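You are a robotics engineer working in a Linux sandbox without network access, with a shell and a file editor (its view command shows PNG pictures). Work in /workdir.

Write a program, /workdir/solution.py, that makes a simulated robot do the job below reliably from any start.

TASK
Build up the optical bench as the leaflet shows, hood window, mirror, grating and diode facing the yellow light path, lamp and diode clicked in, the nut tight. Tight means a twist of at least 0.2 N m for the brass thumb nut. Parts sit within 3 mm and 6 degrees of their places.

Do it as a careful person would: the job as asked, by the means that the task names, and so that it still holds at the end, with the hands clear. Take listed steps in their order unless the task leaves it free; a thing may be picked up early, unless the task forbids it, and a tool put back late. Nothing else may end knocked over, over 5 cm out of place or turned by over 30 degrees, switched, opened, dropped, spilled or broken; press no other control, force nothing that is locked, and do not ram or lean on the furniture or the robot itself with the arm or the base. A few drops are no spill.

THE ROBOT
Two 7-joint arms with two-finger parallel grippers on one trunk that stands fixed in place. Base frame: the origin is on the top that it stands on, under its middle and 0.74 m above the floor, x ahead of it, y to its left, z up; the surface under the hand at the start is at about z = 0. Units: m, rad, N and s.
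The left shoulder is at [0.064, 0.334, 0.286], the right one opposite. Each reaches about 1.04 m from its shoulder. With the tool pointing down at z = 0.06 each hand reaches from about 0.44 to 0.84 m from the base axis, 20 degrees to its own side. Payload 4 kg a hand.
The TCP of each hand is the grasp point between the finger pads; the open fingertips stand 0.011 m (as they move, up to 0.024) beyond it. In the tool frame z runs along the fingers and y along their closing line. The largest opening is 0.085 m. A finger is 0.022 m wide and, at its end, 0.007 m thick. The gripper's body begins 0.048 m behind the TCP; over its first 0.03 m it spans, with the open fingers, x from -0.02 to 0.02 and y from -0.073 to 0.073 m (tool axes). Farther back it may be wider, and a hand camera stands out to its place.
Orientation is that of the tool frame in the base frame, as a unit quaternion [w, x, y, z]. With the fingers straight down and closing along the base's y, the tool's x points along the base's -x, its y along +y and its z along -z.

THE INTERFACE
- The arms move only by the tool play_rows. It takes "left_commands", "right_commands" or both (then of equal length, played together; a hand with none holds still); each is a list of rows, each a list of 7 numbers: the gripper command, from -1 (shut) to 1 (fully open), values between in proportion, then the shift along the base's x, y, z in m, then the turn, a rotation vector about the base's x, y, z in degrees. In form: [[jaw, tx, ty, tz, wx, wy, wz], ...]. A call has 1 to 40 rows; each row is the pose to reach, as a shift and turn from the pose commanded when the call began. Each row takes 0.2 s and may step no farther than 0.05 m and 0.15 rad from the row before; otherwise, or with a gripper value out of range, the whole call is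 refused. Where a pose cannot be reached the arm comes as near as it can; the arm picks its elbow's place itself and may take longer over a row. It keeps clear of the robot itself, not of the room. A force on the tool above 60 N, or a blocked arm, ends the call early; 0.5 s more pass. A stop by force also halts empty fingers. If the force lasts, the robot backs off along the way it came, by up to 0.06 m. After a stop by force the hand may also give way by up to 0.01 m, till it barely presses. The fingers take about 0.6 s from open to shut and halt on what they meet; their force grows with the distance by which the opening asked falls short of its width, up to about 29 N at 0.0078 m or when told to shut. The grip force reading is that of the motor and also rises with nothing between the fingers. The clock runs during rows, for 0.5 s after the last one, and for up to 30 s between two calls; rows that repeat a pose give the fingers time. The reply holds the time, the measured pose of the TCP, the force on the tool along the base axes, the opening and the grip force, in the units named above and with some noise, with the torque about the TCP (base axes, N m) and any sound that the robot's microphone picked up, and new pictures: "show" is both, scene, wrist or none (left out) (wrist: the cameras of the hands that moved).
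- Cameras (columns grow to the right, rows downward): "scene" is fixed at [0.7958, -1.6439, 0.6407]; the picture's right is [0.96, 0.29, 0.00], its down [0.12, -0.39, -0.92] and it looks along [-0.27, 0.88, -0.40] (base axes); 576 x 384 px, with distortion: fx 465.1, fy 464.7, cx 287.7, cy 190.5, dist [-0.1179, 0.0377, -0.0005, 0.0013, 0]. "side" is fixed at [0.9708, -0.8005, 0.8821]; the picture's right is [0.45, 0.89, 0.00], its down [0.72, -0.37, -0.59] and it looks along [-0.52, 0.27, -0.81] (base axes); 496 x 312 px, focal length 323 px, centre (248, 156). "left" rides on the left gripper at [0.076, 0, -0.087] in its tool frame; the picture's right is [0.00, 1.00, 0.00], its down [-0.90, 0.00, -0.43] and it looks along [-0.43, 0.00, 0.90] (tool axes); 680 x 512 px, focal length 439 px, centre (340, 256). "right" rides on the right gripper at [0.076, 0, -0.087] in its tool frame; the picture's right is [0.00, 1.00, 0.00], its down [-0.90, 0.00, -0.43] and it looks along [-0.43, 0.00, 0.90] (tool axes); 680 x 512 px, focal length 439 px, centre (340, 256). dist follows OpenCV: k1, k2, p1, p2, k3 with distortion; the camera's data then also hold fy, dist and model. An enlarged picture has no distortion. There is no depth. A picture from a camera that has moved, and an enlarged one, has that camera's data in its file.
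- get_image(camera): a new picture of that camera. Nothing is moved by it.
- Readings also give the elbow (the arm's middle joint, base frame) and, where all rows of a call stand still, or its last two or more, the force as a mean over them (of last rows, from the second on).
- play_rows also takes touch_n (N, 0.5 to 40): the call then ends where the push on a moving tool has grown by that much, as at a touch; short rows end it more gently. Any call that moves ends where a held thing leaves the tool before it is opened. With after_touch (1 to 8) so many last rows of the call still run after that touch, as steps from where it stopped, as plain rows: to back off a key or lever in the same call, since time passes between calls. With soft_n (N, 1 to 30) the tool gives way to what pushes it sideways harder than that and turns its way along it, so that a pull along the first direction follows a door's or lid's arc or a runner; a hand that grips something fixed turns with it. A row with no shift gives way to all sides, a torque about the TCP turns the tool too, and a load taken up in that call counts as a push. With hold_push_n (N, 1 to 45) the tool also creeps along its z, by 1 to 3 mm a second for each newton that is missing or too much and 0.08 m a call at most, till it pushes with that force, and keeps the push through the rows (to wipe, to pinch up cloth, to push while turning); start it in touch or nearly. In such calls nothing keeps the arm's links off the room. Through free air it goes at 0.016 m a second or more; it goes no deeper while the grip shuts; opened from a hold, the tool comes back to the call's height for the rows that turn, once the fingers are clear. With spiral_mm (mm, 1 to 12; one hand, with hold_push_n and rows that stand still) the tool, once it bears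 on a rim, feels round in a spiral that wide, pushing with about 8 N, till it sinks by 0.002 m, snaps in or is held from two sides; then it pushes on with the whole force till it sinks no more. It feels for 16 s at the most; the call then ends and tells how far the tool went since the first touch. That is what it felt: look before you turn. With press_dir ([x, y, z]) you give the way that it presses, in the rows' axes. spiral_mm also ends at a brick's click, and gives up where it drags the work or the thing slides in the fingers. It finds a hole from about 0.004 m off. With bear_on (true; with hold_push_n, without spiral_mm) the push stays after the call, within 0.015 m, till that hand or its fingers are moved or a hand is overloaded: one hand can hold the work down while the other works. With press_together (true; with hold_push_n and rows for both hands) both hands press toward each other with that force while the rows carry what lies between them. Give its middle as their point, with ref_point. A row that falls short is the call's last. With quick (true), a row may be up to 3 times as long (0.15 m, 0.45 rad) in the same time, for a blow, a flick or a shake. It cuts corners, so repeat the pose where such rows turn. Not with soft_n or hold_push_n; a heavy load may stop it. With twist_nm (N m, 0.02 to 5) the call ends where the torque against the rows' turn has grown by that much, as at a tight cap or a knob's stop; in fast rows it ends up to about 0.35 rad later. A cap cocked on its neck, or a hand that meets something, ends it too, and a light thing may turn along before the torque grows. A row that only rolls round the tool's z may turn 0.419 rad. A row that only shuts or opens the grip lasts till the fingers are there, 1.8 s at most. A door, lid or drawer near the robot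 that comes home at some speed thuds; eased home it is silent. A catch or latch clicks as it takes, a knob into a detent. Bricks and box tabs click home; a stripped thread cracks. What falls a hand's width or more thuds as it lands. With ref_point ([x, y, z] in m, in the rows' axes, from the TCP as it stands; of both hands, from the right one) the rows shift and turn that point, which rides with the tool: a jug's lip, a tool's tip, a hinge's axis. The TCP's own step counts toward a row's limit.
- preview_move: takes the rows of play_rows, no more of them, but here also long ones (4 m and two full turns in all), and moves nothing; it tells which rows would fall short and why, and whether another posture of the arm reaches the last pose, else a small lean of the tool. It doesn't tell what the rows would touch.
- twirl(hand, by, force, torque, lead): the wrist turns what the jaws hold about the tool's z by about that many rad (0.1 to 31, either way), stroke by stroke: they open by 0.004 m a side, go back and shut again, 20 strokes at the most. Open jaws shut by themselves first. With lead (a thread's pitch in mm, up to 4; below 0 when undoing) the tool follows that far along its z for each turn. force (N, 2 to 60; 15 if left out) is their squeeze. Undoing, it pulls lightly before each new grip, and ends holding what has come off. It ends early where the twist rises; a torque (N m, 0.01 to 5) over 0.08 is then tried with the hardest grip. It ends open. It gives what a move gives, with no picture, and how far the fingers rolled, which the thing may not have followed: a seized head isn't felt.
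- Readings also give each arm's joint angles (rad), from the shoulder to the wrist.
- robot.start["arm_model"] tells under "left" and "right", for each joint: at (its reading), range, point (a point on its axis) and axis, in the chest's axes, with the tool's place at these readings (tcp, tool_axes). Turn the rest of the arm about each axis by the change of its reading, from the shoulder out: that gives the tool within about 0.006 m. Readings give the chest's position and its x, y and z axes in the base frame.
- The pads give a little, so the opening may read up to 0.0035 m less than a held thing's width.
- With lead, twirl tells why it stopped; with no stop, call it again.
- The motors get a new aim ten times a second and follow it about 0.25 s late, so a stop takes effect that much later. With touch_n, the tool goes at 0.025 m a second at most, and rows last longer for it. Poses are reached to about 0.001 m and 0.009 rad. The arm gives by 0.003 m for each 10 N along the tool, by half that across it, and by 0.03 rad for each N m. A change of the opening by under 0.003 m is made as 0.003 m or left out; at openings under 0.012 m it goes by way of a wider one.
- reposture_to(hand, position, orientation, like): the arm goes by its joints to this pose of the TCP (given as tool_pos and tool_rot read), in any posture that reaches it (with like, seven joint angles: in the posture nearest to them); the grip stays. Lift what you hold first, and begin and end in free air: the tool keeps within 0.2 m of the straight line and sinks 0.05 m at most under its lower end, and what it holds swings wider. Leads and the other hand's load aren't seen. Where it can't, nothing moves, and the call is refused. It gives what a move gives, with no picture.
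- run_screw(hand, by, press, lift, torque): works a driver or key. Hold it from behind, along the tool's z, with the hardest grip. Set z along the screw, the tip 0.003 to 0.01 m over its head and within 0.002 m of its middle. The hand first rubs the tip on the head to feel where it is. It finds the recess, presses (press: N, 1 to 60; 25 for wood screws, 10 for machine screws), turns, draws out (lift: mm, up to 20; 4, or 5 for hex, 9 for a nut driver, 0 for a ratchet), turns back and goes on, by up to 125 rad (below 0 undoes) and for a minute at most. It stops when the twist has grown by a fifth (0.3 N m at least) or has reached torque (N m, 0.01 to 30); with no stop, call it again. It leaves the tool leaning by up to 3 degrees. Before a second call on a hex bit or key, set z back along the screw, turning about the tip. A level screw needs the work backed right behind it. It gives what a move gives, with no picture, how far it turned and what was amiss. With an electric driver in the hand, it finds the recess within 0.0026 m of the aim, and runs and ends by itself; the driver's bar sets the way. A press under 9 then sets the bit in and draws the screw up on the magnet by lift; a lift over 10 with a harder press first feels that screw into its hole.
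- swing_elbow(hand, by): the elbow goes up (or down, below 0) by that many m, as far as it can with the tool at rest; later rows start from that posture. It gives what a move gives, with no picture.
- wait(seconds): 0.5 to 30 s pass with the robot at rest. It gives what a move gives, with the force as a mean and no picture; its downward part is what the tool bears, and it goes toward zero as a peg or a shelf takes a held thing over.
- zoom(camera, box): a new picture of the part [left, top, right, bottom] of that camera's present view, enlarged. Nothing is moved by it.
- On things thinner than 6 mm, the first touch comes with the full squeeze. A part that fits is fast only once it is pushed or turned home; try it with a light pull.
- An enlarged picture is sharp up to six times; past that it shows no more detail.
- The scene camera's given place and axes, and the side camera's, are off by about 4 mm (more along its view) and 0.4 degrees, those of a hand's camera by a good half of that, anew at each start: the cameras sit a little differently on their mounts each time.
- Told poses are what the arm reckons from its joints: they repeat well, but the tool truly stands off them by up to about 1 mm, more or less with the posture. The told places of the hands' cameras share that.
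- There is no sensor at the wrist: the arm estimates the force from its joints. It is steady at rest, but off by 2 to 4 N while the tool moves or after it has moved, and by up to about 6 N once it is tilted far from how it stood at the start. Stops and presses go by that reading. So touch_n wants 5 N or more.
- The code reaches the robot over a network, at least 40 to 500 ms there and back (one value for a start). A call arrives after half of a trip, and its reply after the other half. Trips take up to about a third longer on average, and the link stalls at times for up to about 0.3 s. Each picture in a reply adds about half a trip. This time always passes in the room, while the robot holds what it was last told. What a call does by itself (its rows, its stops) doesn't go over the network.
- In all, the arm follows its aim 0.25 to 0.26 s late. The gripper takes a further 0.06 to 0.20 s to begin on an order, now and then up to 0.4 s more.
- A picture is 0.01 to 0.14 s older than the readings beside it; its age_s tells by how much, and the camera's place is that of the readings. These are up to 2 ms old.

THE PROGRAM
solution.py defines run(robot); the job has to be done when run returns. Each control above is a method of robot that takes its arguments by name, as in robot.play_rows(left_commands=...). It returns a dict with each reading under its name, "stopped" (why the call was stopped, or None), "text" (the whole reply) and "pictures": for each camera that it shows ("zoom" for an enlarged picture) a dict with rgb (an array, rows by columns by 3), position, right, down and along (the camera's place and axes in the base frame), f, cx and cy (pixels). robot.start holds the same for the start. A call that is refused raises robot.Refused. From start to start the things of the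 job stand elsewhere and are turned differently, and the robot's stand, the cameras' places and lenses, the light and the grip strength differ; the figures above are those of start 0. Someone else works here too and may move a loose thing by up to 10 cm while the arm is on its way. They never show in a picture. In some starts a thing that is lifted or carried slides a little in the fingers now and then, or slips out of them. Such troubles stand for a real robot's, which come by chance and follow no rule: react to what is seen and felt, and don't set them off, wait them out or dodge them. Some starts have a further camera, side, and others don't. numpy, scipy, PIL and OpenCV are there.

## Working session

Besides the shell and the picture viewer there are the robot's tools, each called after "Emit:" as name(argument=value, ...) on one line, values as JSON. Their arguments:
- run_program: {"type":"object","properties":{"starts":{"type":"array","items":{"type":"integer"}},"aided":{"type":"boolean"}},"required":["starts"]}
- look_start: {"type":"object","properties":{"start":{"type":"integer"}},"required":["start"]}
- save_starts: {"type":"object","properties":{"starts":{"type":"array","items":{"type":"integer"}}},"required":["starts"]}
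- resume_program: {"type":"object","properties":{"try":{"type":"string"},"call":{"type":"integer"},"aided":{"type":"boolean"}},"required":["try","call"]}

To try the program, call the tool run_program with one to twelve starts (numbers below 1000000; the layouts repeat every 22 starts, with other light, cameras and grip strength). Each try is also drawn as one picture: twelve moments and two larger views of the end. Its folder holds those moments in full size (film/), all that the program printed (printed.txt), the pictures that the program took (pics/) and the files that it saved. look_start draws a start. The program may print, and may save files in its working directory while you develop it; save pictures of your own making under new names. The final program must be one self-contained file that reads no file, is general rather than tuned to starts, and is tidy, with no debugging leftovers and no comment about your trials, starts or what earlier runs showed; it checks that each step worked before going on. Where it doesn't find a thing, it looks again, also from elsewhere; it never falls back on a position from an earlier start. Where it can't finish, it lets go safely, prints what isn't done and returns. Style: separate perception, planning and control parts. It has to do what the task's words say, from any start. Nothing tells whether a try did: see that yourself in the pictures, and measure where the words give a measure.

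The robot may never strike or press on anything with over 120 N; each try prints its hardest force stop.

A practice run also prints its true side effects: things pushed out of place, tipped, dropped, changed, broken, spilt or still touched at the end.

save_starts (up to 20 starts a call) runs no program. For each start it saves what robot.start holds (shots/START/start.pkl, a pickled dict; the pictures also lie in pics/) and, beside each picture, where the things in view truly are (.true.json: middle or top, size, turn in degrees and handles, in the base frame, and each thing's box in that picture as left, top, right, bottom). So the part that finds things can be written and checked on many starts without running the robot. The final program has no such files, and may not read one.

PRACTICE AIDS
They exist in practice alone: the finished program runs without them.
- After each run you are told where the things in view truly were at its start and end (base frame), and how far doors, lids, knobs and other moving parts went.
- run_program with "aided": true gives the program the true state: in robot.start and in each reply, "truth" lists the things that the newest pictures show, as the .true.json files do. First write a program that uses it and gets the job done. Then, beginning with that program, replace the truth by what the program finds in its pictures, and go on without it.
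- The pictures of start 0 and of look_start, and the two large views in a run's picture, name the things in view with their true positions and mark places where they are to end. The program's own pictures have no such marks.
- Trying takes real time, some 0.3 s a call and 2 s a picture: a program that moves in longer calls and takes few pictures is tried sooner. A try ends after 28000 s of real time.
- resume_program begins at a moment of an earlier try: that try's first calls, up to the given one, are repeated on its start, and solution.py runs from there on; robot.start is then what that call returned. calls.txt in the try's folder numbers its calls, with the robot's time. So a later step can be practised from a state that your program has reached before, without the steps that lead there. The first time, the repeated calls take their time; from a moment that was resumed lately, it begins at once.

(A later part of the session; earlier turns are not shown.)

```bash
cd /workdir; cat dev/src/20_things.py dev/src/22_parts.py
```

```text
# ======================================================================================
# The things: bench, caddies, parts and hand
# ======================================================================================

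PLATE, RIM = 15, 23
LIGHT_PATH = ((-82, 32), (78, 32), (78, -30), (-66, -30))
POCKETS = {"lens": (-28, 32, 0, 14, 30), "slit": (18, 32, 0, 6, 32), "mirror": (78, 32, -135, 12, 34),
           "grating": (78, -30, 135, 16, 34), "diode": (-66, -30, 0, 10, 30), "cell": (6, -38, 0, 30, 44)}
SOCKET, STUD = (-82, 32), (6, -50)


def add_pocket(shape, place, floor, rim, colour, mouth=1.9, wall=4.1):
    """Four walls round a foot; the place gives its x, y, yaw and two sizes."""
    x, y, yaw, u, v = place
    for at, u, v in ((frame(x, y, yaw=yaw + turn), *size) for turn, size in
                     ((0, (u, v)), (90, (v, u)), (180, (u, v)), (270, (v, u)))):
        shape.box((u / 2 + mouth - 1, u / 2 + wall), (-v / 2 - wall, v / 2 + wall), (floor, rim), colour, at=at, weight=0)
        for out in (mouth, wall):
            shape.line((u / 2 + out, -v / 2 - out, rim), (u / 2 + out, v / 2 + out, rim), at=at)


def add_posts(shape):
    """The lamp's socket and the stud."""
    shape.lathe([(15, PLATE), (15, 23.5), (13.6, 25), (5.2, 25)], "metal", frame(*SOCKET))
    shape.lathe([(2.85, PLATE), (2.85, 61.2), (2.1, 62), (0, 62)], "metal", frame(*STUD))
    return shape


def bench_shape():
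    shape = add_posts(Shape(4, 6))
    shape.box((-115, 115), (-68, 68), (3, PLATE), "dark", 3, weight=0.4)
    for place in POCKETS.values():
        add_pocket(shape, place, PLATE, RIM, "dark")
    for side in (-0.95, 0.95):
        for a, b in ((-66, -42), (-14, 8), (28, 45)):
            shape.line((a, 32 + side, PLATE + 0.1), (b, 32 + side, PLATE + 0.1))
        for a, b in ((-54, -36), (-24, -16), (-8, 20), (28, 62)):
            shape.line((a, -30 + side, PLATE + 0.1), (b, -30 + side, PLATE + 0.1))
    return shape.done()


def caddy_shape(pockets, bosses):
    shape = Shape(3, 6)
    shape.box((-85, 85), (-65, 65), (0, 8), "tan", 1.5, weight=0.5)
    for place in pockets:
        add_pocket(shape, place, 8, 14, "tan", 1.6, 4)
    for x, y, r, top, hole in bosses:
        shape.lathe([(r, 8), (r, top), (hole, top)], "tan", frame(x, y))
    return shape.done()


def lens_shape():
    shape = Shape(2)
    shape.box((-7, 7), (-15, 15), (0, 40), "red", 1.1)
    for side in (-1, 1):
        shape.disc(11.2, "dark", frame(side * 7.5, 0, 24, side * X))
        shape.disc(8.5, "glass", frame(side * 7.6, 0, 24, side * X))
    return shape.done()


def slit_shape():
    shape = Shape(2)
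    shape.box((-3, 3), (-16, 16), (0, 40), "brass", 1.0)
    for side in (-1, 1):
        shape.patch(20, 14, "dark", frame(side * 3.2, 0, 24, side * X))
    return shape.done()


def mirror_shape():
    shape = Shape(2)
    shape.box((-6, 6), (-17, 17), (0, 40), "blue", 1.2)
    shape.lathe([(12.8, 0), (12.8, 2.9), (0, 2.9)], "metal", frame(6, 0, 24, X))
    shape.disc(12.8, "glass", frame(8.9, 0, 24, X), weight=0)
    return shape.done()


def grating_shape():
    shape = Shape(2)
    shape.box((-8, 8), (-17, 17), (0, 40), "green", 1.1)
    shape.box((8, 10.9), (-13, 13), (11, 37), "rainbow")
    return shape.done()


def diode_shape():
    shape = Shape(2)
    shape.box((-5, 5), (-15, 15), (0, 10), "dark", 1.0)
    shape.box((-1.1, 1), (-15, 15), (10, 44), "green")
    shape.lathe([(7, 1), (7, 8.9), (0, 8.9)], "brass", frame(0, 0, 24, X))
    shape.disc(4.5, "dark", frame(8.9, 0, 24, X))
    return shape.done()


def cell_shape():
    shape = Shape(2)
    shape.box((-15, 15), (-22, 22), (0, 34), "metal", (0.7, 0.7, 2.5))
    shape.disc(3.6, "dark", frame(0, -12, 34))
    shape.disc(3.6, "dark", frame(0, -12, 0, -Z))
    for side in (-1, 1):
        shape.disc(7, "copper", frame(side * 15.6, 8, 24, side * X))
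        shape.disc(1.8, "dark", frame(side * 15.6, 8, 24, side * X))
        shape.lathe([(3.9, 0), (3.9, 9), (0, 9)], "copper", frame(side * 7, 22, 24, Y))
    return shape.done()


def hood_shape():
    shape = Shape(3, 3)
    shape.lathe([(17.3, 0), (20, 0), (20, 38)], "metal", weight=0)
    shape.lathe([(20, 38), (20, 66), (0, 66)], "metal", weight=0)
    shape.circle(17.3, 0, (0, -1), (0, -1))
    shape.circle(20, 0, (0, -1), (1, 0))
    for a, b in ((0, 38), (38, 0)):
        shape.line(a * Z, b * Z, 0 * Z, 0 * Z, 20)
    for z in range(38, 63, 6):
        shape.lathe([(20, z), (22.7, z), (22.7, z + 2.7), (20, z + 2.7)], "metal", weight=0)
        shape.circle(22.7, z, (0, -1), (1, 0), weight=0.6 if z == 38 else 0.25)
        shape.circle(22.7, z + 2.7, (1, 0), (0, 1), weight=1.0 if z == 62 else 0.25)
    shape.circle(19.8, 66, weight=0.2)
    shape.disc(15.6, "hole", frame(z=66), weight=1.5)
    shape.lathe([(0, 0), (17.3, 0)], "hole", weight=0)
    shape.lathe([(8, 18.5), (8, 28.3), (7.3, 29), (0, 29)], "dark", frame(0, 0, 24, X), weight=2)
    shape.disc(5, "glass", frame(29, 0, 24, X))
    return shape.done()


def lamp_shape():
    shape = Shape(2)
    shape.lathe([(0, 0), (3.9, 0), (5, 1.1), (5, 9.4), (13, 9.4), (13, 22), (12, 23), (11, 23)], "metal")
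    shape.lathe([(4.9, 23), (4.9, 44.7), (0, 44.7)], "metal")
    shape.lathe([(11, 23), (11, 50.5), (8, 56), (0, 56)], "glass", weight=0.5, opaque=False)
    return shape.done()


def nut_shape():
    shape = Shape(1.5, 1.8)
    shape.lathe([(4.2, 0), (7.6, 0), (7.6, 5.3), (12.6, 5.3), (12.6, 14.4), (12.1, 15), (3.5, 15)], "brass")
    return shape.done()


class Hand:
    """The gripper with its camera and the wrist at one opening, in the tool frame."""

    PAD_HALF, PAD_LENGTH = 11 * MM, 37.5 * MM
    WIDEST = 85.2 * MM

    def __init__(self, opening):
        face, swing = opening / 2 / MM, np.arcsin((opening / 2 / MM - 5.5) / 57.5)
        tip = 57.5 * np.cos(swing) - 33
        knuckle = np.array([face + 7.2, tip - 45])
        heel = knuckle + (18.4, -7)
        crank = np.array([30.6, -84]) + 31.8 * heading(0.57 - swing)[:2]
        pad = [(x, face + 3.5, z, 3.5) for x in (-7.5, 0, 7.5) for z in tip - np.linspace(3.5, 34, 6)]
        pad += [(x, face + y, tip - 0.8, 0.8) for x in (-10.2, 10.2) for y in (0.8, 6.2)]
        links = [(x, face + 8, z, 5) for x in (-3.5, 3.5) for z in tip - np.array([12, 20, 28, 36])]
        links += [(x, *p, 8.5) for x in (-6, 6) for p in (knuckle + (3, 0), *np.linspace(heel, crank, 5))]
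        links += [(x, *p, 8) for x in (-12.5, 12.5) for p in np.linspace(knuckle, (12.7, -77.6), 5)[:3]]
        finger = np.array(pad + links)
        body = [(0, y, z, 20) for y in (-22, 0, 22) for z in (-67, -85)] + [(0, 0, -115, 41), (0, 0, -142, 41)]
        body += [(-42, 0, z, 22) for z in (-92, -108)] + [(82, 0, -97, 22), (55, 0, -115, 12)]
        body += [(62, y, -152, 22) for y in (-30, 0, 30)] + [(0, 0, z, 40) for z in (-180, -220, -260)]
        balls = np.vstack([finger, finger * (1, -1, 1, 1), body]) * MM
        self.tip, self.centres, self.radii = tip * MM, balls[:, :3], balls[:, 3]
        self.is_finger = np.arange(len(balls)) < 2 * len(finger)
        self.shape = Shape(skin_step=1000)
        for side in (frame(), frame(yaw=180)):
            self.shape.box((-11.8, 11.8), (face - 0.3, face + 8), (tip - 38, tip + 0.8), "dark", at=side, weight=0)
            self.shape.box((-9, 9), (face + 7, face + 14), (tip - 45, tip - 3), "dark", at=side, weight=0)
            for a, b, half in ((knuckle, heel, 15), (heel, crank, 15), (knuckle, np.array([12.7, -77.6]), 21)):
                at = side @ frame(0, *a, unit([0, *(b - a)]))
                self.shape.box((-half, half), (-8, 8), (-8, np.linalg.norm(b - a) + 8), "dark", at=at, weight=0)
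        self.shape.box((-20, 20), (-42, 42), (-100, -46), "dark", weight=0)


@functools.lru_cache(None)
def hand_at(millimetres):
    return Hand(millimetres * MM)


def hand_for(opening):
    return hand_at(round(opening / MM * 2) / 2)


BENCH, POSTS = bench_shape(), add_posts(Shape()).done()
CADDIES = (caddy_shape([(45, 32, 90, 6, 32), (45, -32, 90, 14, 30)], [(-35, 30, 13.4, 12, 0), (-35, -34, 13.6, 18, 5.6)]),
           caddy_shape([(-52, 32, 90, 12, 34), (-52, -32, 90, 16, 34), (8, 30, 0, 30, 44), (58, -30, 0, 10, 30)],
                       [(4, -36, 2, 17, 0)]))


class Part:
    """A part of the job.

    labels:  the labels of the pixels that give it away
    enough:  the merit from which a fit of its shape counts
    seat:    its pose in the bench's frame
    entry:   how far above the seat it first meets the bench or another part, in mm
    twins:   how many turns about its z leave it the same
    axes:    the lines along which the fingers may close on it
    downs:   the directions in its frame that point down where it stands steadily on the table
    """

    def __init__(self, name, shape, labels, enough, seat, entry, twins=1, axes=(X, Y, Z), downs=(-Z, X, -X, Y, -Y)):
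        self.name, self.shape, self.labels, self.enough = name, shape, labels, enough
        self.seat, self.entry, self.axes = seat, entry * MM, axes
        self.twins = pose(about(2, np.arange(twins) * 2 * np.pi / twins))
        self.is_round = twins > 2
        turns = [rot(frame(axis=-unit(down))).T for down in downs]
        self.rests = np.array([pose(R, -(R @ shape.middle) * (1, 1, 0) - (shape.corners @ R[2]).min() * Z) for R in turns])


def pocket_seat(name):
    x, y, yaw = POCKETS[name][:3]
    return frame(x, y, PLATE, yaw=yaw)


METAL = ("grey", "dark", "copper", "floor")
# In the order of the leaflet's steps.
PARTS = LAMP, HOOD, LENS, SLIT, MIRROR, GRATING, DIODE, CELL, NUT = (
    Part("lamp", lamp_shape(), METAL, 0.24, frame(*SOCKET, PLATE + 0.6), 10, 24, [Y], [(1, 0, 0.07)]),
    Part("hood", hood_shape(), METAL, 0.35, frame(*SOCKET, PLATE), 56, 1, heading(np.radians(np.arange(0, 180, 15))),
         [-Z, (0.52, 0.85, -0.07), (0.52, -0.85, -0.07)]),
    Part("lens", lens_shape(), ("red",), 0.5, pocket_seat("lens"), 8, 2),
    Part("slit", slit_shape(), ("brass",), 0.45, pocket_seat("slit"), 8, 2),
    Part("mirror", mirror_shape(), ("blue",), 0.5, pocket_seat("mirror"), 8),
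    Part("grating", grating_shape(), ("green",), 0.55, pocket_seat("grating"), 8),
    Part("diode", diode_shape(), ("green",), 0.55, pocket_seat("diode"), 8, downs=[-Z, (-1, 0, 0.11), Y, -Y]),
    Part("cell", cell_shape(), METAL, 0.38, pocket_seat("cell"), 47, downs=[-Z, X, -X, -Y]),
    Part("nut", nut_shape(), ("brass",), 0.42, frame(*STUD, 49), 13, 24, [Y, Z], [-Z, X]))
```

```bash
cd /workdir; cat dev/src/30_view.py dev/src/32_bench.py
```

```text
# ======================================================================================
# Perception
# ======================================================================================

class Camera:
    """A hand camera: how it sits on the tool, and what is white to it."""

    MOUNT = pose(np.array([[0, -0.9027, -0.4303], [1, 0, 0], [0, -0.4303, 0.9027]]) / np.hypot(0.9027, 0.4303) ** np.array([0, 1, 1]),
                 (0.0757, 0, -0.087))

    def __init__(self, picture):
        self.f, self.size = picture["f"], np.array(picture["rgb"].shape[1::-1])
        self.error, self.turn, self.shift, self._offsets = np.eye(4), np.eye(3), np.zeros(3), []
        self.white, self.table = np.zeros(3), np.zeros(3)

    @property
    def mount(self):
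        return self.MOUNT @ self.error

    def view(self, picture, tool, opening, links):
        """The view of a picture.  Its told pose is finer than the tool's, but stands off it by a fixed amount."""
        told = pose(spin(spin_of(np.column_stack([picture[k] for k in ("right", "down", "along")]))), picture["position"])
        nominal = tool @ self.MOUNT
        self._offsets.append(np.concatenate([pos(nominal) - pos(told), spin_of(rot(nominal) @ rot(told).T)]))
        mean = np.mean(self._offsets[:40], axis=0)
        self.shift, self.turn = mean[:3], spin(mean[3:])
        return View(self, picture, told, [(hand_for(opening).shape, tool), (links, np.eye(4))])

    def balance(self, view, bench):
        """Takes the grey of the bench as neutral, and notes the tone of the table round it."""
        spots = grid(np.arange(-170, 171, 10), np.arange(-120, 121, 10), [PLATE])
        outside = (np.abs(spots[:, :2]) - (115, 68)).max(1)
        uv, _, shown = view.shows(carry(bench, spots * MM))
        tones = tones_of(sample(view.rgb, uv))
        self.white, self.table = (np.median(tones[shown & where], 0) for where in (outside < -5, outside > 20))
        self.white[2] = self.table[2]

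    def pixels(self, tool, points):
        """Where whole pictures from the tool poses would show the points, and whether they would."""
        local = carry(inverse(tool @ self.mount), points)
        uv = self.size / 2 + self.f * local[..., :2] / np.maximum(local[..., 2:], 1e-3)
        return uv, ((uv > 8) & (uv < self.size - 8)).all(-1)


class View:
    """A picture, the pose of its camera (x right, y down, z along) and what hides things in it."""

    def __init__(self, camera, picture, told, robot_parts):
        self.camera, self.told, self.robot_parts = camera, told, robot_parts
        self.rgb, self.f = np.ascontiguousarray(picture["rgb"]), picture["f"]
        self.centre = np.array([picture["cx"], picture["cy"]]) - 0.5

    @property
    def T(self):
        return pose(self.camera.turn @ rot(self.told), pos(self.told) + self.camera.shift) @ self.camera.error

    def project(self, points):
        """Pixel places and depths of points."""
        T = self.T
        local = (points - pos(T)) @ rot(T)
        depth = np.maximum(local[..., 2], 1e-3)
        return self.centre + self.f * local[..., :2] / depth[..., None], depth

    def rays(self, uv):
        flat = (np.asarray(uv, float) - self.centre) / self.f
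        return unit(np.concatenate([flat, np.ones_like(flat[..., :1])], -1)) @ rot(self.T).T

    def past_hand(self):
        """The part of the picture that looks past the fingers and the arm."""
        height, width = self.rgb.shape[:2]
        ways = self.rays(grid(np.arange(1.5, height, 4), np.arange(1.5, width, 4))[:, ::-1])
        hidden = hidden_by(self.robot_parts, pos(self.T) + ways, pos(self.T))
        hidden = cv2.dilate(hidden.reshape(len(range(2, height, 4)), -1).astype(np.uint8), np.ones((3, 3)))
        return cv2.resize(hidden, (width, height), interpolation=cv2.INTER_NEAREST) == 0

    def shows(self, points, others=()):
        """Pixel places and depths of points, and whether the picture shows them."""
        uv, depth = self.project(points)
        height, width = self.rgb.shape[:2]
        shown = ((uv > 3) & (uv < (width - 4, height - 4))).all(-1)
        doubtful = shown & ~self.past_hand[np.clip(uv[..., 1], 0, height - 1).astype(int), np.clip(uv[..., 0], 0, width - 1).astype(int)]
        shown[doubtful] = ~hidden_by(self.robot_parts, points[doubtful], pos(self.T))
        shown[shown] = ~hidden_by(others, points[shown], pos(self.T))
        return uv, depth, shown

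    def labels(self):
        """The index in LABELS of each pixel."""
        smooth = cv2.bilateralFilter(self.rgb, 5, 18, 2)
        red, blue, light = np.moveaxis(tones_of(smooth) - self.camera.white.astype(np.float32), -1, 0)
        table = self.camera.table - self.camera.white
        tinted = np.hypot(red - table[0], blue - table[1]) < 0.055
        if (tinted & (light > -0.7)).mean() > 0.1:
            light = light - np.clip(np.percentile(light[::4, ::4][tinted[::4, ::4]], 60), -0.5, 0.3)
        self.light = light.astype(np.float16)
        rules = {
            "table": tinted & (light > -0.8) & (light < 0.35),
            "red": (red > 0.45) & (blue > -0.5) & (red + blue > 0.2),
            "blue": (red < -0.2) & (blue > 0.2),
            "green": (red < -0.28) & (blue < -0.2) & (blue - 0.5 * red < 0),
            "brass": (blue < -0.52) & (red > -0.2),
            "floor": (red > 0.06) & (red - blue > 0.15) & (light < -0.45) & (light > -1.3),
            "dark": light < -0.75,
            "copper": (red > 0.12) & (blue < -0.17),
            "tan": (np.abs(red - 0.025) < 0.055) & (blue < -0.092) & (blue > -0.24) & (light < 0.25),
            "grey": np.hypot(red, blue) < 0.2}
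        return np.select(list(rules.values()), [np.uint8(LABELS.index(name)) for name in rules], np.uint8(LABELS.index("other")))

    def has(self, *names):
        """A map of the pixels with one of these labels."""
        return np.isin(LABELS, names)[self.labels]

    def labels_at(self, uv):
        height, width = self.labels.shape
        return self.labels[np.clip(uv[..., 1] + 0.5, 0, height - 1).astype(int), np.clip(uv[..., 0] + 0.5, 0, width - 1).astype(int)]

    def outline(self, things):
        """A map that is 1 where things, given as (shape, pose), would show."""
        mask = np.zeros(self.rgb.shape[:2], np.uint8)
        for shape, T in things:
            for solid in shape.solids:
                uv, depth = self.project(carry(T, solid.corners))
                if depth.min() > 0.01:
                    cv2.fillConvexPoly(mask, cv2.convexHull(uv.round().astype(np.int32)), 1)
        return mask.astype(np.float32)

    def explained(self, known):
        """A map that is 1 where the picture shows the bare table or one of the known things."""
        def near(mask, size):
            return cv2.dilate(mask.astype(np.uint8), np.ones((int(size * self.f / 439) | 1,) * 2)) > 0

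        benches, caddies = ([thing for thing in known if thing[0] in kinds] for kinds in ((BENCH,), CADDIES))
        parts = [thing for thing in known if thing[0] not in (BENCH, *CADDIES)] + [(POSTS, T) for _, T in benches]
        edges = self.edge_field(0)
        clear = near(self.outline(parts), 9) | self.has("table") & (edges[..., 0] + edges[..., 2] < 0.5)
        for plates, bare in ((caddies, self.has(*GROUND)),
                             (benches, self.has("table") | self.has("dark", "grey") & (self.light < -0.3))):
            clear |= near(self.outline(plates), 15) & ~near(~near(bare, 9), 9)
        return cv2.medianBlur((clear & self.past_hand).astype(np.uint8), 3)

    @functools.lru_cache(16)
    def edge_field(self, level):
        """The colour structure tensor of the picture shrunk by 2 ** level, in units of a clear edge."""
        image = self.rgb.astype(np.float32)
        for _ in range(level):
            image = cv2.pyrDown(image)
        image = cv2.GaussianBlur(image, (0, 0), 0.6 if level else 0.8)
        light = cv2.GaussianBlur(image.mean(2), (0, 0), 4) + 60
        gx, gy = (cv2.Scharr(image, cv2.CV_32F, *way) / 32 for way in ((1, 0), (0, 1)))
        field = np.dstack([dot(gx, gx), dot(gx, gy), dot(gy, gy)]) / light[..., None] ** 2
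        clear = max(0.03, 4 * np.sqrt(np.percentile(field[::3, ::3, 0] + field[::3, ::3, 2], 35)))
        return (field / clear ** 2).astype(np.float32)


def tones_of(rgb):
    """Logarithms of red over green, of blue over green and of the brightness."""
    logs = np.log(rgb.astype(np.float32) + 4)
    return np.stack([logs[..., 0] - logs[..., 1], logs[..., 2] - logs[..., 1], logs.max(-1)], -1)


def blurred(image, size):
    return cv2.blur(image.astype(np.float32), (int(size) | 1,) * 2)


def sample(image, uv):
    """An image's values at the places uv, zero outside it."""
    flat = uv.reshape(-1, 2).astype(np.float32)
    padded = np.zeros((len(flat) // 1024 + 1, 1024, 2), np.float32)
    padded.reshape(-1, 2)[:len(flat)] = np.clip(flat, -1e4, 1e4)
    values = cv2.remap(image, padded, None, cv2.INTER_LINEAR)
    return values.reshape((-1,) + image.shape[2:])[:len(flat)].reshape(uv.shape[:-1] + image.shape[2:])


def hidden_by(others, points, eye):
    """Whether points are hidden from the eye by other things, given as (shape, pose)."""
    hidden = np.zeros(points.shape[:-1], bool)
    for shape, T in others:
        local, ways = (points - pos(T)) @ rot(T), unit((eye - points) @ rot(T))
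        aside = cross(shape.middle - local, ways)
        near = ~hidden & (dot(aside, aside) < shape.reach ** 2)
        if near.any():
            hidden[near] = shape.hides(local[near], ways[near])
    return hidden


class Trace:
    """The edges that a shape would show in a view at several poses, and the picture's edges near them."""

    def __init__(self, shape, T, view, slack, others=(), stride=1):
        pick, camera = slice(None, None, stride), view.T
        tangent, outward = shape.tangent[pick], shape.outward[pick]
        way = unit(carry(inverse(T), pos(camera)[None]) - shape.edge[pick])
        first, second = dot(way, shape.first[pick]), dot(way, shape.second[pick])
        owner, index = np.nonzero((np.maximum(first, second) > 0.1) | shape.is_outline[pick])
        way, crease = way[owner, index], np.minimum(first, second)[owner, index] > 0
        side = unit(cross(tangent[index], way))
        side *= np.where(dot(side, outward[index]) < 0, -1, 1)[:, None]
        local = shape.edge[pick][index] + shape.radius[pick][index, None] * np.where(crease[:, None], outward[index], side)
        points = np.einsum("nij,nj->ni", rot(T)[owner], local) + pos(T)[owner]
        uv, depth, shown = view.shows(points, others)
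        shown[shown] = ~shape.hides(local[shown], way[shown])
        owner, index, points, way, crease, uv, depth = (a[shown] for a in (owner, index, points, way, crease, uv, depth))
        plane = cross(points - pos(camera), np.einsum("nij,nj->ni", rot(T)[owner], tangent[index])) @ rot(camera)
        plane /= np.hypot(plane[:, 0], plane[:, 1])[:, None] + 1e-12
        self.owner, self.index, self.points, self.uv = owner, index * stride, points, uv
        self.normal, self.push, self.pixel = plane[:, :2], plane @ rot(camera).T, depth / view.f
        self.length = stride * (shape.length * shape.weight)[self.index] * np.sqrt(
            np.maximum(1 - dot(way, tangent[index]) ** 2, 0))
        self.blunt = crease & (shape.radius[self.index] > 0.3 * MM)
        self._search(view, slack)

    def _search(self, view, slack):
        """Finds each sample's offset to the picture's edges, and how well they bear it out (0 to 1)."""
        pixel = np.median(self.pixel) if len(self.pixel) else 1.0
        level = int(np.clip(np.round(np.log2(slack / pixel / 1.8)), 0, 3))
        step = self.pixel * 2 ** level
        spread = np.clip(slack / pixel / 2 ** level, 0.7, 5)
        offsets = np.arange(-np.ceil(2.2 * spread) - 1, np.ceil(2.2 * spread) + 2, dtype=np.float32)
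        normal = self.normal.astype(np.float32)
        field = sample(view.edge_field(level), (self.uv / 2 ** level).astype(np.float32)[:, None] + offsets[:, None] * normal[:, None])
        nx, ny = normal.T[:, :, None]
        across = nx * nx * field[..., 0] + 2 * nx * ny * field[..., 1] + ny * ny * field[..., 2]
        strength = np.sqrt(np.maximum(across - 3 * (field[..., 0] + field[..., 2] - across), 0))
        before, here, after = strength[:, :-2], strength[:, 1:-1], strength[:, 2:]
        peak = (here >= before) & (here > after)
        place = offsets[1:-1] + peak * (after - before) / np.maximum(4 * here - 2 * before - 2 * after, 1e-6)
        support = peak * np.maximum(here - 0.2, 0) / (here + 0.6) * np.exp(-0.5 * (place / np.float32(spread)) ** 2)
        self.support, vote = support.max(1), support * support * support
        self.offset = step * (vote * place).sum(1) / (vote.sum(1) + 1e-12)
        self.slack = spread * step

    def trust(self):
        """The weights of the offsets in a least squares fit."""
        return self.length * self.support / (self.support + 0.15) * np.where(self.blunt, 0.3, 1) / self.slack ** 2 / (4 * MM)

    def total(self, values, count):
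        """The sums of values over the samples of each of the poses."""
        return sparse.csr_matrix((np.ones(len(self.owner)), (self.owner, np.arange(len(self.owner)))),
                                 (count, len(self.owner))) @ values


def fit(shape, T, views, slacks, others=(), stride=1, freedom=np.eye(6), prior=None):
    """Moves poses till the shape's edges lie on those of the views, one step for each slack.

    Motions are shifts and turns about the shape's middle.  The columns of freedom are the allowed ones;
    a prior is an expected pose and the information matrix of the motion away from it.
    """
    for slack in slacks:
        centre = carry(T, shape.middle[None])[:, 0]
        H = np.tile(np.diag([1, 1, 1] + [shape.reach ** 2] * 3) * 0.3 / slack ** 2, (len(T), 1, 1))
        pull = np.zeros((len(T), 6))
        for view in views:
            trace = Trace(shape, T, view, slack, others, stride)
            J = np.hstack([trace.push, cross(trace.points - centre[trace.owner], trace.push)])
            weighted = trace.trust()[:, None] * J
            H += trace.total((weighted[:, :, None] * J[:, None]).reshape(-1, 36), len(T)).reshape(-1, 6, 6)
            pull += trace.total(weighted * trace.offset[:, None], len(T))
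        if prior:
            expected, information = prior
            H += information
            pull += np.hstack([carry(expected, shape.middle[None]) - centre, spin_of(rot(expected) @ transposed(rot(T)))]) @ information
        step = np.linalg.solve(freedom.T @ H @ freedom, (pull @ freedom)[..., None])[..., 0] @ freedom.T
        T = shifted(turned(T, step[:, 3:], centre), step[:, :3])
    return T


def edge_support(shape, T, views, slack, others=(), stride=1):
    """For each pose: the length of edge that the views bear out, and the length that they should show."""
    found, due = np.zeros(len(T)), np.zeros(len(T))
    for view in views:
        trace = Trace(shape, T, view, slack, others, stride)
        found += trace.total(trace.length * trace.support, len(T))
        due += trace.total(trace.length, len(T))
    return found, due


def overhead(view, image, cells, shape):
    """An image as seen from straight above on a grid of points, and where the view shows them."""
    uv, _ = view.project(cells)
    shown = sample(view.past_hand.astype(np.uint8), uv) > 0
    return sample(image, uv).reshape(shape + image.shape[2:]), shown.reshape(shape)


def best_rectangles(evidence, size, cell, count):
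    """The likeliest places (x, y in cells, yaw) of a rectangle in a map that is 1 on it and -1 off it."""
    reach = int((np.hypot(*size) / 2 + 0.02) / cell)
    offsets = grid(*[np.arange(-reach, reach + 1) * cell] * 2)
    yaws, scores = np.radians(np.arange(0, 180, 4)), []
    for yaw in yaws:
        outside = (np.abs(offsets @ about(2, yaw)[:2, :2]) - np.array(size) / 2).max(1).reshape(2 * reach + 1, -1)
        template = np.where(outside < 0, np.where(outside > -0.016, 1, 0.4), -1.0 * (outside < 0.016))
        scores.append(cv2.filter2D(evidence.astype(np.float32), -1, template / np.abs(template).sum(),
                                   borderType=cv2.BORDER_CONSTANT))
    score, turn = np.max(scores, 0), np.argmax(scores, 0)
    peaks = np.argwhere(score == ndimage.maximum_filter(score, reach))
    peaks = peaks[np.argsort(-score[tuple(peaks.T)])[:count]]
    return [(i, j, yaws[turn[i, j]]) for i, j in peaks if score[i, j] > 0.3]


FLAT = np.eye(6)[:, [0, 1, 5]]


def fit_flat(shape, places, views):
    """Fits a plate at places (middle, yaw), either way round: the share of its edges that is seen, it, its pose."""
    T = np.array([pose(about(2, yaw + flip), middle * (1, 1, 0)) for middle, yaw in places for flip in (0, np.pi)])
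    T = fit(shape, T, views, np.array([5, 4, 3, 2, 1.5, 1]) * MM, freedom=FLAT)
    found, due = edge_support(shape, T, views, 1.2 * MM)
    share = found / (due + 0.3 * shape.length @ shape.weight)
    return share.max(), shape, T[share.argmax()]


def find_bench(view):
    """The bench's pose if the view shows it: a dark grey plate with the right edges."""
    cell, eye, along = 4 * MM, pos(view.T), view.T[:3, 2]
    middle = eye - along * eye[2] / min(along[2], -0.5)
    steps = np.arange(-0.6, 0.6, cell)
    cells = grid(middle[0] + steps, middle[1] + steps, [PLATE * MM])
    rgb, shown = overhead(view, cv2.medianBlur(view.rgb, 5), cells, (len(steps),) * 2)
    logs = np.log(rgb + 4.0)
    is_plate = (np.ptp(logs, axis=-1) < 0.2) & (rgb.max(-1) < 0.68 * np.percentile(view.rgb.max(-1), 80))
    places = best_rectangles(np.where(is_plate, 1, -1) * shown, (0.23, 0.136), cell, 3)
    if not places:
        return 0.0, None
    return fit_flat(BENCH, [(cells[i * len(steps) + j], yaw) for i, j, yaw in places], [view])[::2]


def calibrate(camera, views, bench, slacks):
    """Finds the bench's pose together with the way that the camera really sits on the tool."""
    prior = np.diag(1 / np.array([1, 1, 1 * MM, 1] + [3 * MM] * 3 + [0.01] * 3) ** 2)
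    for slack in slacks:
        state = np.concatenate([[0, 0, bench[2, 3], 0], pos(camera.error), spin_of(rot(camera.error))])
        H, pull = prior.copy(), -prior @ state
        for view in views:
            trace, eye = Trace(BENCH, bench[None], view, slack), view.T
            J = np.hstack([trace.push, cross(trace.points - pos(bench), trace.push)[:, 2:],
                           -trace.push @ rot(eye), -cross(trace.points - pos(eye), trace.push) @ rot(eye)])
            weighted = 0.2 * trace.trust()[:, None] * J
            H, pull = H + weighted.T @ J, pull + weighted.T @ trace.offset
        step = np.linalg.solve(H, pull)
        bench = shifted(turned(bench, step[3] * Z, pos(bench)), step[:3])
        camera.error = camera.error @ pose(spin(step[7:]), step[4:7])
    for view in views:
        vars(view).pop("past_hand", None)
    return bench
```

```bash
cd /workdir; cat dev/src/34_search.py dev/src/36_space.py dev/src/38_scene.py
```

```text
def find_caddies(views, centre):
    """The caddies that the views show near a place, as (shape, pose)."""
    cell, steps = 4 * MM, np.arange(-0.6, 0.6, 4 * MM)
    cells = grid(centre[0] + steps, centre[1] + steps, [8 * MM])
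    votes, seen = np.zeros((2, len(steps), len(steps)))
    for view in views:
        tone, shown = overhead(view, np.float32(view.has("tan")) - view.has("table"), cells, votes.shape)
        votes, seen = votes + tone * shown, seen + np.abs(tone) * shown
    places = best_rectangles(votes / (seen + 0.5), (0.17, 0.13), cell, 3)
    found = []
    for i, j, yaw in places:
        place = np.array([centre[0] + steps[i], centre[1] + steps[j], 0])
        share, shape, T = max((fit_flat(shape, [(place, yaw)], best_views(views, place, 0.1)) for shape in CADDIES),
                              key=lambda result: result[0])
        if share > 0.3:
            found.append((shape, T))
    return found


def best_views(views, place, reach, count=4):
    """Sharp views from different sides that show the place, with some bare ground round it."""
    ring = place + reach * np.vstack([heading(np.arange(24) * np.pi / 12) * r for r in (0.7, 1.1, 1.5)])
    worth = np.zeros(len(views))
    for k, view in enumerate(views):
        uv, depth, shown = view.shows(np.vstack([place, ring]))
        bare = np.isin(view.labels_at(uv[shown]), [LABELS.index(name) for name in GROUND])
        if shown[0]:
            worth[k] = min(bare.mean() + 0.02, 0.4) * np.sqrt(shown.mean() * min(view.f / depth[0], 2500))
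    ways, chosen = unit([pos(view.T) - place for view in views]), []
    floor = 0.12 * worth.max(initial=0)
    while len(chosen) < count and worth.max(initial=0) > floor:
        chosen.append(worth.argmax())
        worth *= np.minimum(1, 0.3 + 1.5 * np.linalg.norm(ways - ways[chosen[-1]], axis=1))
        worth[chosen[-1]] = 0
    return [views[k] for k in chosen]


def likely_places(labels, views, centre, span, known):
    """Places near a centre where the views agree on a small unknown thing with these labels, the likeliest first."""
    steps = np.arange(-span, span, 6 * MM)
    cells = grid(centre[0] + steps, centre[1] + steps, np.array([8, 16, 24, 34, 46, 64]) * MM)
    votes, seen = np.zeros((2, len(cells)))
    for view in views:
        uv, scale = view.project(cells)[0], MM * view.f / view.project(centre)[1]
        explained = view.explained(known)
        openness = np.clip(2.5 * blurred(explained, 90 * scale) - 0.5, 0, 1) * view.past_hand
        votes += sample(openness * blurred(view.has(*labels) * (1 - explained) - 0.4 * view.has(*GROUND), 14 * scale), uv)
        seen += sample(np.maximum(openness, np.float32(0.3) * view.past_hand), uv)
    score = ndimage.gaussian_filter(np.maximum(votes / (seen + 1), 0).reshape(len(steps), len(steps), -1), 0.8)
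    peaks = np.flatnonzero((score == ndimage.maximum_filter(score, (5, 5, 9))) & (score > 0.05))
    return cells[peaks[np.argsort(-score.ravel()[peaks])]]


def colour_match(shape, T, views, others=(), samples=None):
    """How well the views' labels go with the shape at each pose; 1 if they all do.

    With a number of samples it is a quick guess, which takes no account of what is hidden.
    """
    pick = shape.order[:samples or 500]
    points, normals, areas = shape.points[pick], shape.normals[pick], shape.areas[pick]
    world, total = carry(T, points), np.zeros(len(T))
    for view in views:
        way = unit(carry(inverse(T), pos(view.T)[None]) - shape.middle)[:, 0]
        facing = way @ normals.T
        owner, index = np.nonzero(facing > 0)
        if samples:
            uv, shown = view.project(world[owner, index])[0], True
        else:
            uv, _, shown = view.shows(world[owner, index], others)
            shown[shown] = ~shape.hides(points[index[shown]], way[owner[shown]])
        colours = shape.colours[pick][index]
        reflected = 2 * facing[owner, index] * (rot(T)[:, 2] @ normals.T)[owner, index] - dot(rot(T)[:, 2], way)[owner]
        colours[(colours == COLOURS.index("metal")) & (reflected < 0)] = COLOURS.index("mirroring")
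        agreement = AGREEMENT[colours, view.labels_at(uv)]
        total += np.bincount(owner, shown * agreement * areas[index] * facing[owner, index], len(T))
    return total / (len(views) * areas.sum() / 4)


def merit(shape, T, views, others=(), slack=0.8 * MM):
    """How well the views bear out the shape at each pose, by its edges and by its colours."""
    found, due = edge_support(shape, T, views, slack, others)
    usual = 0.4 * len(views) * shape.length @ shape.weight
    return 1.5 * (found - 0.15 * due) / (0.5 * due + 0.5 * usual) + 0.5 * colour_match(shape, T, views, others)


def lowest(shape, T):
    return (rot(T)[..., 2, :] @ shape.corners.T).min(-1) + T[..., 2, 3]


def distinct(part, T, count, angle):
    """The first few of the poses that differ from each other by more than an angle or a few millimetres."""
    centres, kept = carry(T, part.shape.middle[None])[:, 0], []
    for k in range(len(T)):
        apart = angle_between(rot(T[kept])[:, None], rot(T[k] @ part.twins)).min(1)
        if not ((apart < angle) & (np.linalg.norm(centres[kept] - centres[k], axis=1) < angle * 0.02)).any():
            kept.append(k)
            if len(kept) == count:
                break
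    return T[kept]


FLIPS = pose(Rotation.create_group("O").as_matrix())


def turned_over(part, T):
    """The poses that a part could be mistaken for: quarter turns about its own middle or axis."""
    spins = pose(about(2, np.arange(12) * np.pi / 6)) if part is HOOD else FLIPS[:0]
    middle = part.shape.middle * (Z if part is HOOD else 1)
    turns = np.concatenate([FLIPS, spins, spins @ pose(about(0, np.pi))])
    return T @ pose(t=middle) @ turns @ pose(t=-middle)


def laid_flat(shape, T):
    """The poses turned so that their most upright axis is upright, standing on the table and on a caddy."""
    up = rot(T)[np.arange(len(T)), :, np.abs(rot(T)[:, 2]).argmax(1)]
    up = up * np.sign(up[:, 2:])
    T = turned(T, unit(cross(up, Z)) * np.arccos(np.minimum(up[:, 2:], 1)), carry(T, shape.middle[None])[:, 0])
    return np.concatenate([shifted(T, (level - lowest(shape, T))[:, None] * Z) for level in (0, 8 * MM)])


def jittered(shape, T, size, rng):
    """The poses moved at random by about so much."""
    centres = carry(T, shape.middle[None])[:, 0]
    return shifted(turned(T, rng.normal(0, 0.6 * size / shape.reach, centres.shape), centres), rng.normal(0, 0.7 * size, centres.shape))


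def refine(part, T, views, others=(), slacks=(2.5, 1.5, 1)):
    """Fits the poses to the views; returns them and their merits, the best first.  Lying flat counts a little."""
    shape, slacks = part.shape, np.array(slacks) * MM
    T = fit(shape, T, views, slacks, others)
    flat = laid_flat(shape, T)
    flat = flat[np.abs(carry(flat, shape.corners) - np.tile(carry(T, shape.corners), (2, 1, 1))).max((1, 2)) < 6 * MM]
    if len(flat):
        T = np.concatenate([fit(shape, distinct(part, flat, 12, 0.1), views, slacks[1:], others, freedom=FLAT), T])
    low = lowest(shape, T)
    is_flat = (np.abs(rot(T)[:, 2]).max(1) > 1 - 1e-9) & ((np.abs(low) < 1e-6) | (np.abs(low - 8 * MM) < 1e-6))
    worth = merit(shape, T, views, others, slacks[-1]) + 0.04 * is_flat - 40 * np.maximum(-low - 1.5 * MM, 0)
    order = np.argsort(-worth)
    return T[order], worth[order]


def guesses(part, place, views, level):
    """Poses near a place, on ground of about this level, whose colours go with the views, found by random climbing."""
    shape, rng, count = part.shape, np.random.default_rng(1), 120 if part.is_round else 500
    R = Rotation.random(count, rng).as_matrix()
    R[::2] = about(2, rng.uniform(0, 2 * np.pi, count // 2)) @ rot(FLIPS[rng.integers(24, size=count // 2)])
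    T = pose(R, place + rng.normal(0, 8 * MM, (count, 3)) - R @ shape.middle)
    T = shifted(T, (level + rng.uniform(0, 10 * MM, count) - lowest(shape, T))[:, None] * Z)
    worth = np.full(count, -np.inf)
    for size in np.geomspace(8 * MM, 1.5 * MM, 15):
        trial = jittered(shape, T, size, rng)
        low = lowest(shape, trial)
        gain = colour_match(shape, trial, views, samples=110) - 25 * (np.maximum(-low, 0) + np.maximum(low - level - 0.012, 0))
        T[gain > worth], worth = trial[gain > worth], np.maximum(gain, worth)
    return distinct(part, T[np.argsort(-worth)], 14 if part.is_round else 36, 0.35)


def search(part, T, views, others):
    """The poses of a part that the views bear out best, and their merits, starting from rough poses."""
    shape, rng = part.shape, np.random.default_rng(2)
    T, worth = refine(part, fit(shape, T, views, np.array([4, 3]) * MM, stride=2), views)
    if worth[0] < 0.45 * part.enough:
        return T, worth
    T, _ = refine(part, distinct(part, np.concatenate([T[:3], turned_over(part, T[0])]), 50, 0.15), views)
    T = distinct(part, T, 4, 0.15)
    T, _ = refine(part, np.concatenate([T, jittered(shape, T[[0, 0, 1 % len(T)] * 7], 4 * MM, rng)]), views)
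    return refine(part, distinct(part, T, 5, 0.15), views, others, (1.5, 1, 0.8))


def overflow(part, T, views, known):
    """The share of a thin band round the part's outline that has its labels too, and is no known thing."""
    shares = []
    for view in views:
        scale = MM * view.f / view.project(pos(T))[1]
        away = cv2.distanceTransform(np.uint8(1 - view.outline([(part.shape, T)])), cv2.DIST_L2, 3) / scale
        band = (away > 3) & (away < 8) & view.past_hand
        shares.append((view.has(*part.labels) & (view.explained(known) == 0))[band].sum() / (band.sum() + 1))
    return np.median(shares)


class Relief:
    """The heights of whatever else stands round the bench: the space that no view has seen through."""

    CELL, SPAN, TOP = 8 * MM, 0.7, 0.288

    def __init__(self, centre):
        steps = np.arange(-self.SPAN, self.SPAN, self.CELL)
        self.axes = (centre[0] + steps, centre[1] + steps, np.arange(self.CELL / 2, self.TOP, self.CELL))
        self.solid = np.ones([len(axis) for axis in self.axes], bool)
        self.on_table, self.on_floor = np.zeros((2,) + self.solid.shape[:2], bool)
        self.origin = np.array([axis[0] for axis in self.axes])

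    def carve(self, view, known):
        """Clears the space through which a view sees the bare table, the floor or a known thing."""
        clear = view.explained(known)
        room = cv2.distanceTransform(np.pad(clear, 1), cv2.DIST_L2, 3)[1:-1, 1:-1]
        index = np.nonzero(self.solid)
        uv, depth = view.project(self.origin + self.CELL * np.column_stack(index))
        self.solid[index] = sample(room, uv) < 0.55 * self.CELL * view.f / depth
        uv = view.project(grid(*self.axes[:2], [0.0]))[0].reshape(self.on_table.shape + (2,))
        floor, ground = (sample(blurred(view.has(*names) & view.past_hand, 17), uv) for names in (("floor",), ("floor", *GROUND)))
        self.on_floor |= (floor > 0.15) & (ground > 0.7)
        self.on_table |= sample(blurred(view.has("table") * clear, 5), uv) > 0.95
        for stale in ("table", "heights", "field", "walls"):
            vars(self).pop(stale, None)

    def table(self):
        """How far each cell lies inside the outline of the table top."""
        top = np.zeros(self.on_table.shape, np.uint8)
        cells = np.argwhere(ndimage.binary_opening(self.on_table, iterations=3))
        if len(cells):
            cv2.fillConvexPoly(top, cv2.convexHull(cells[:, ::-1].astype(np.int32)), 1)
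        return self.CELL * ndimage.distance_transform_edt(top)

    def heights(self):
        """The tops of the uncleared columns that stand on the table; small holes in them are bridged."""
        heights = self.CELL * (self.solid[..., 0] & ~(self.on_floor & (self.table < 0.03)))
        for k in range(1, self.solid.shape[2]):
            heights[self.solid[..., k] & (heights >= max(k - 3, 1) * self.CELL - MM)] = (k + 1) * self.CELL
        return heights * (ndimage.binary_opening(heights > 0, np.ones((3, 3))) | (heights > 0.035))

    def field(self):
        levels = np.arange(self.CELL / 2, self.TOP + 0.1, self.CELL)
        gaps = ndimage.distance_transform_edt(levels > self.heights[..., None])
        return Field((gaps - 0.7) * self.CELL, self.origin, self.CELL)

    def walls(self):
        """How far each cell lies from the distant unseen ground, on which something of any height may stand."""
        offsets = grid(*self.axes[:2]) - self.origin[:2] - self.SPAN
        far = (np.hypot(*offsets.T) > 0.56) & (np.hypot(*grid(*self.axes[:2]).T) > 0.6)
        unseen = ndimage.binary_opening(self.heights > self.TOP - MM, iterations=5, border_value=1)
        return self.CELL * ndimage.distance_transform_edt(~(far.reshape(unseen.shape) & unseen))

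    @property
    def bulky(self):
        """The cells under things that are larger than any part."""
        bulky = ndimage.binary_opening(self.heights > 0, np.ones((3, 3)), 4)
        return ndimage.binary_dilation(bulky, np.ones((3, 3)), 3, self.heights > 0)

    def under(self, places, cells):
        """The values of a map of the cells under places."""
        index = np.clip((places[..., :2] - self.origin[:2]) / self.CELL + 0.5, 0, len(cells) - 1).astype(int)
        return cells[index[..., 0], index[..., 1]]


class Scene:
    """What is known of the things on the table."""

    def __init__(self, centre):
        self.bench, self.caddies, self.relief = None, [], Relief(centre)
        self.poses, self.sightings = {}, {}

    def things(self, but=None):
        """The known things as (shape, pose)."""
        bench = [] if self.bench is None else [(BENCH, self.bench)]
        return bench + self.caddies + [(part.shape, T) for part, T in self.poses.items() if part is not but]

    def forget(self, part):
        self.poses.pop(part, None)
        self.sightings.pop(part, None)

    def is_over_bench(self, place):
        return (np.abs(carry(inverse(self.bench), place[None])[0, :2]) < (0.115, 0.068)).all()

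    def find(self, part, views, centre, span):
        """Looks for a part in the views, within a span of the centre; tells whether it is found."""
        known, best = self.things(but=part), part.enough
        places = likely_places(part.labels, views, centre, span, known)
        places = places[np.argsort(np.arange(len(places)) + 8 * self.relief.under(places, self.relief.bulky))]
        for place in places[:16]:
            chosen = best_views(views, place, 0.04)
            if len(chosen) < 2:
                continue
            T, worth = search(part, guesses(part, place, chosen, PLATE * MM * self.is_over_bench(place)), chosen, known)
            credit = worth[0] - overflow(part, T[0], chosen, known) if worth[0] > best else 0
            if credit > best:
                best, self.poses[part], self.sightings[part] = credit, T[0], chosen
            if best > 1.4 * part.enough:
                break
        return best > part.enough

    def gaps(self, centres, radii, but=None):
        """How far balls stand off the table and off all that stands on it."""
        shape, centres = centres.shape[:-1], centres.reshape(-1, 3)
        radii = np.broadcast_to(radii, shape).ravel()
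        gaps = np.minimum(centres[:, 2], self.relief.under(centres, self.relief.walls))
        near = np.flatnonzero(centres[:, 2] < Relief.TOP + 0.1)
        gaps[near] = np.minimum(gaps[near], self.relief.field.at(centres[near]))
        low = np.flatnonzero(centres[:, 2] - radii < 0.12)
        for thing, T in self.things(but):
            offsets = centres[low] - carry(T, thing.middle[None])
            near = low[dot(offsets, offsets) < (thing.reach + radii[low] + 0.03) ** 2]
            gaps[near] = np.minimum(gaps[near], thing.field.at((centres[near] - pos(T)) @ rot(T)))
        return (gaps - radii).reshape(shape)
```

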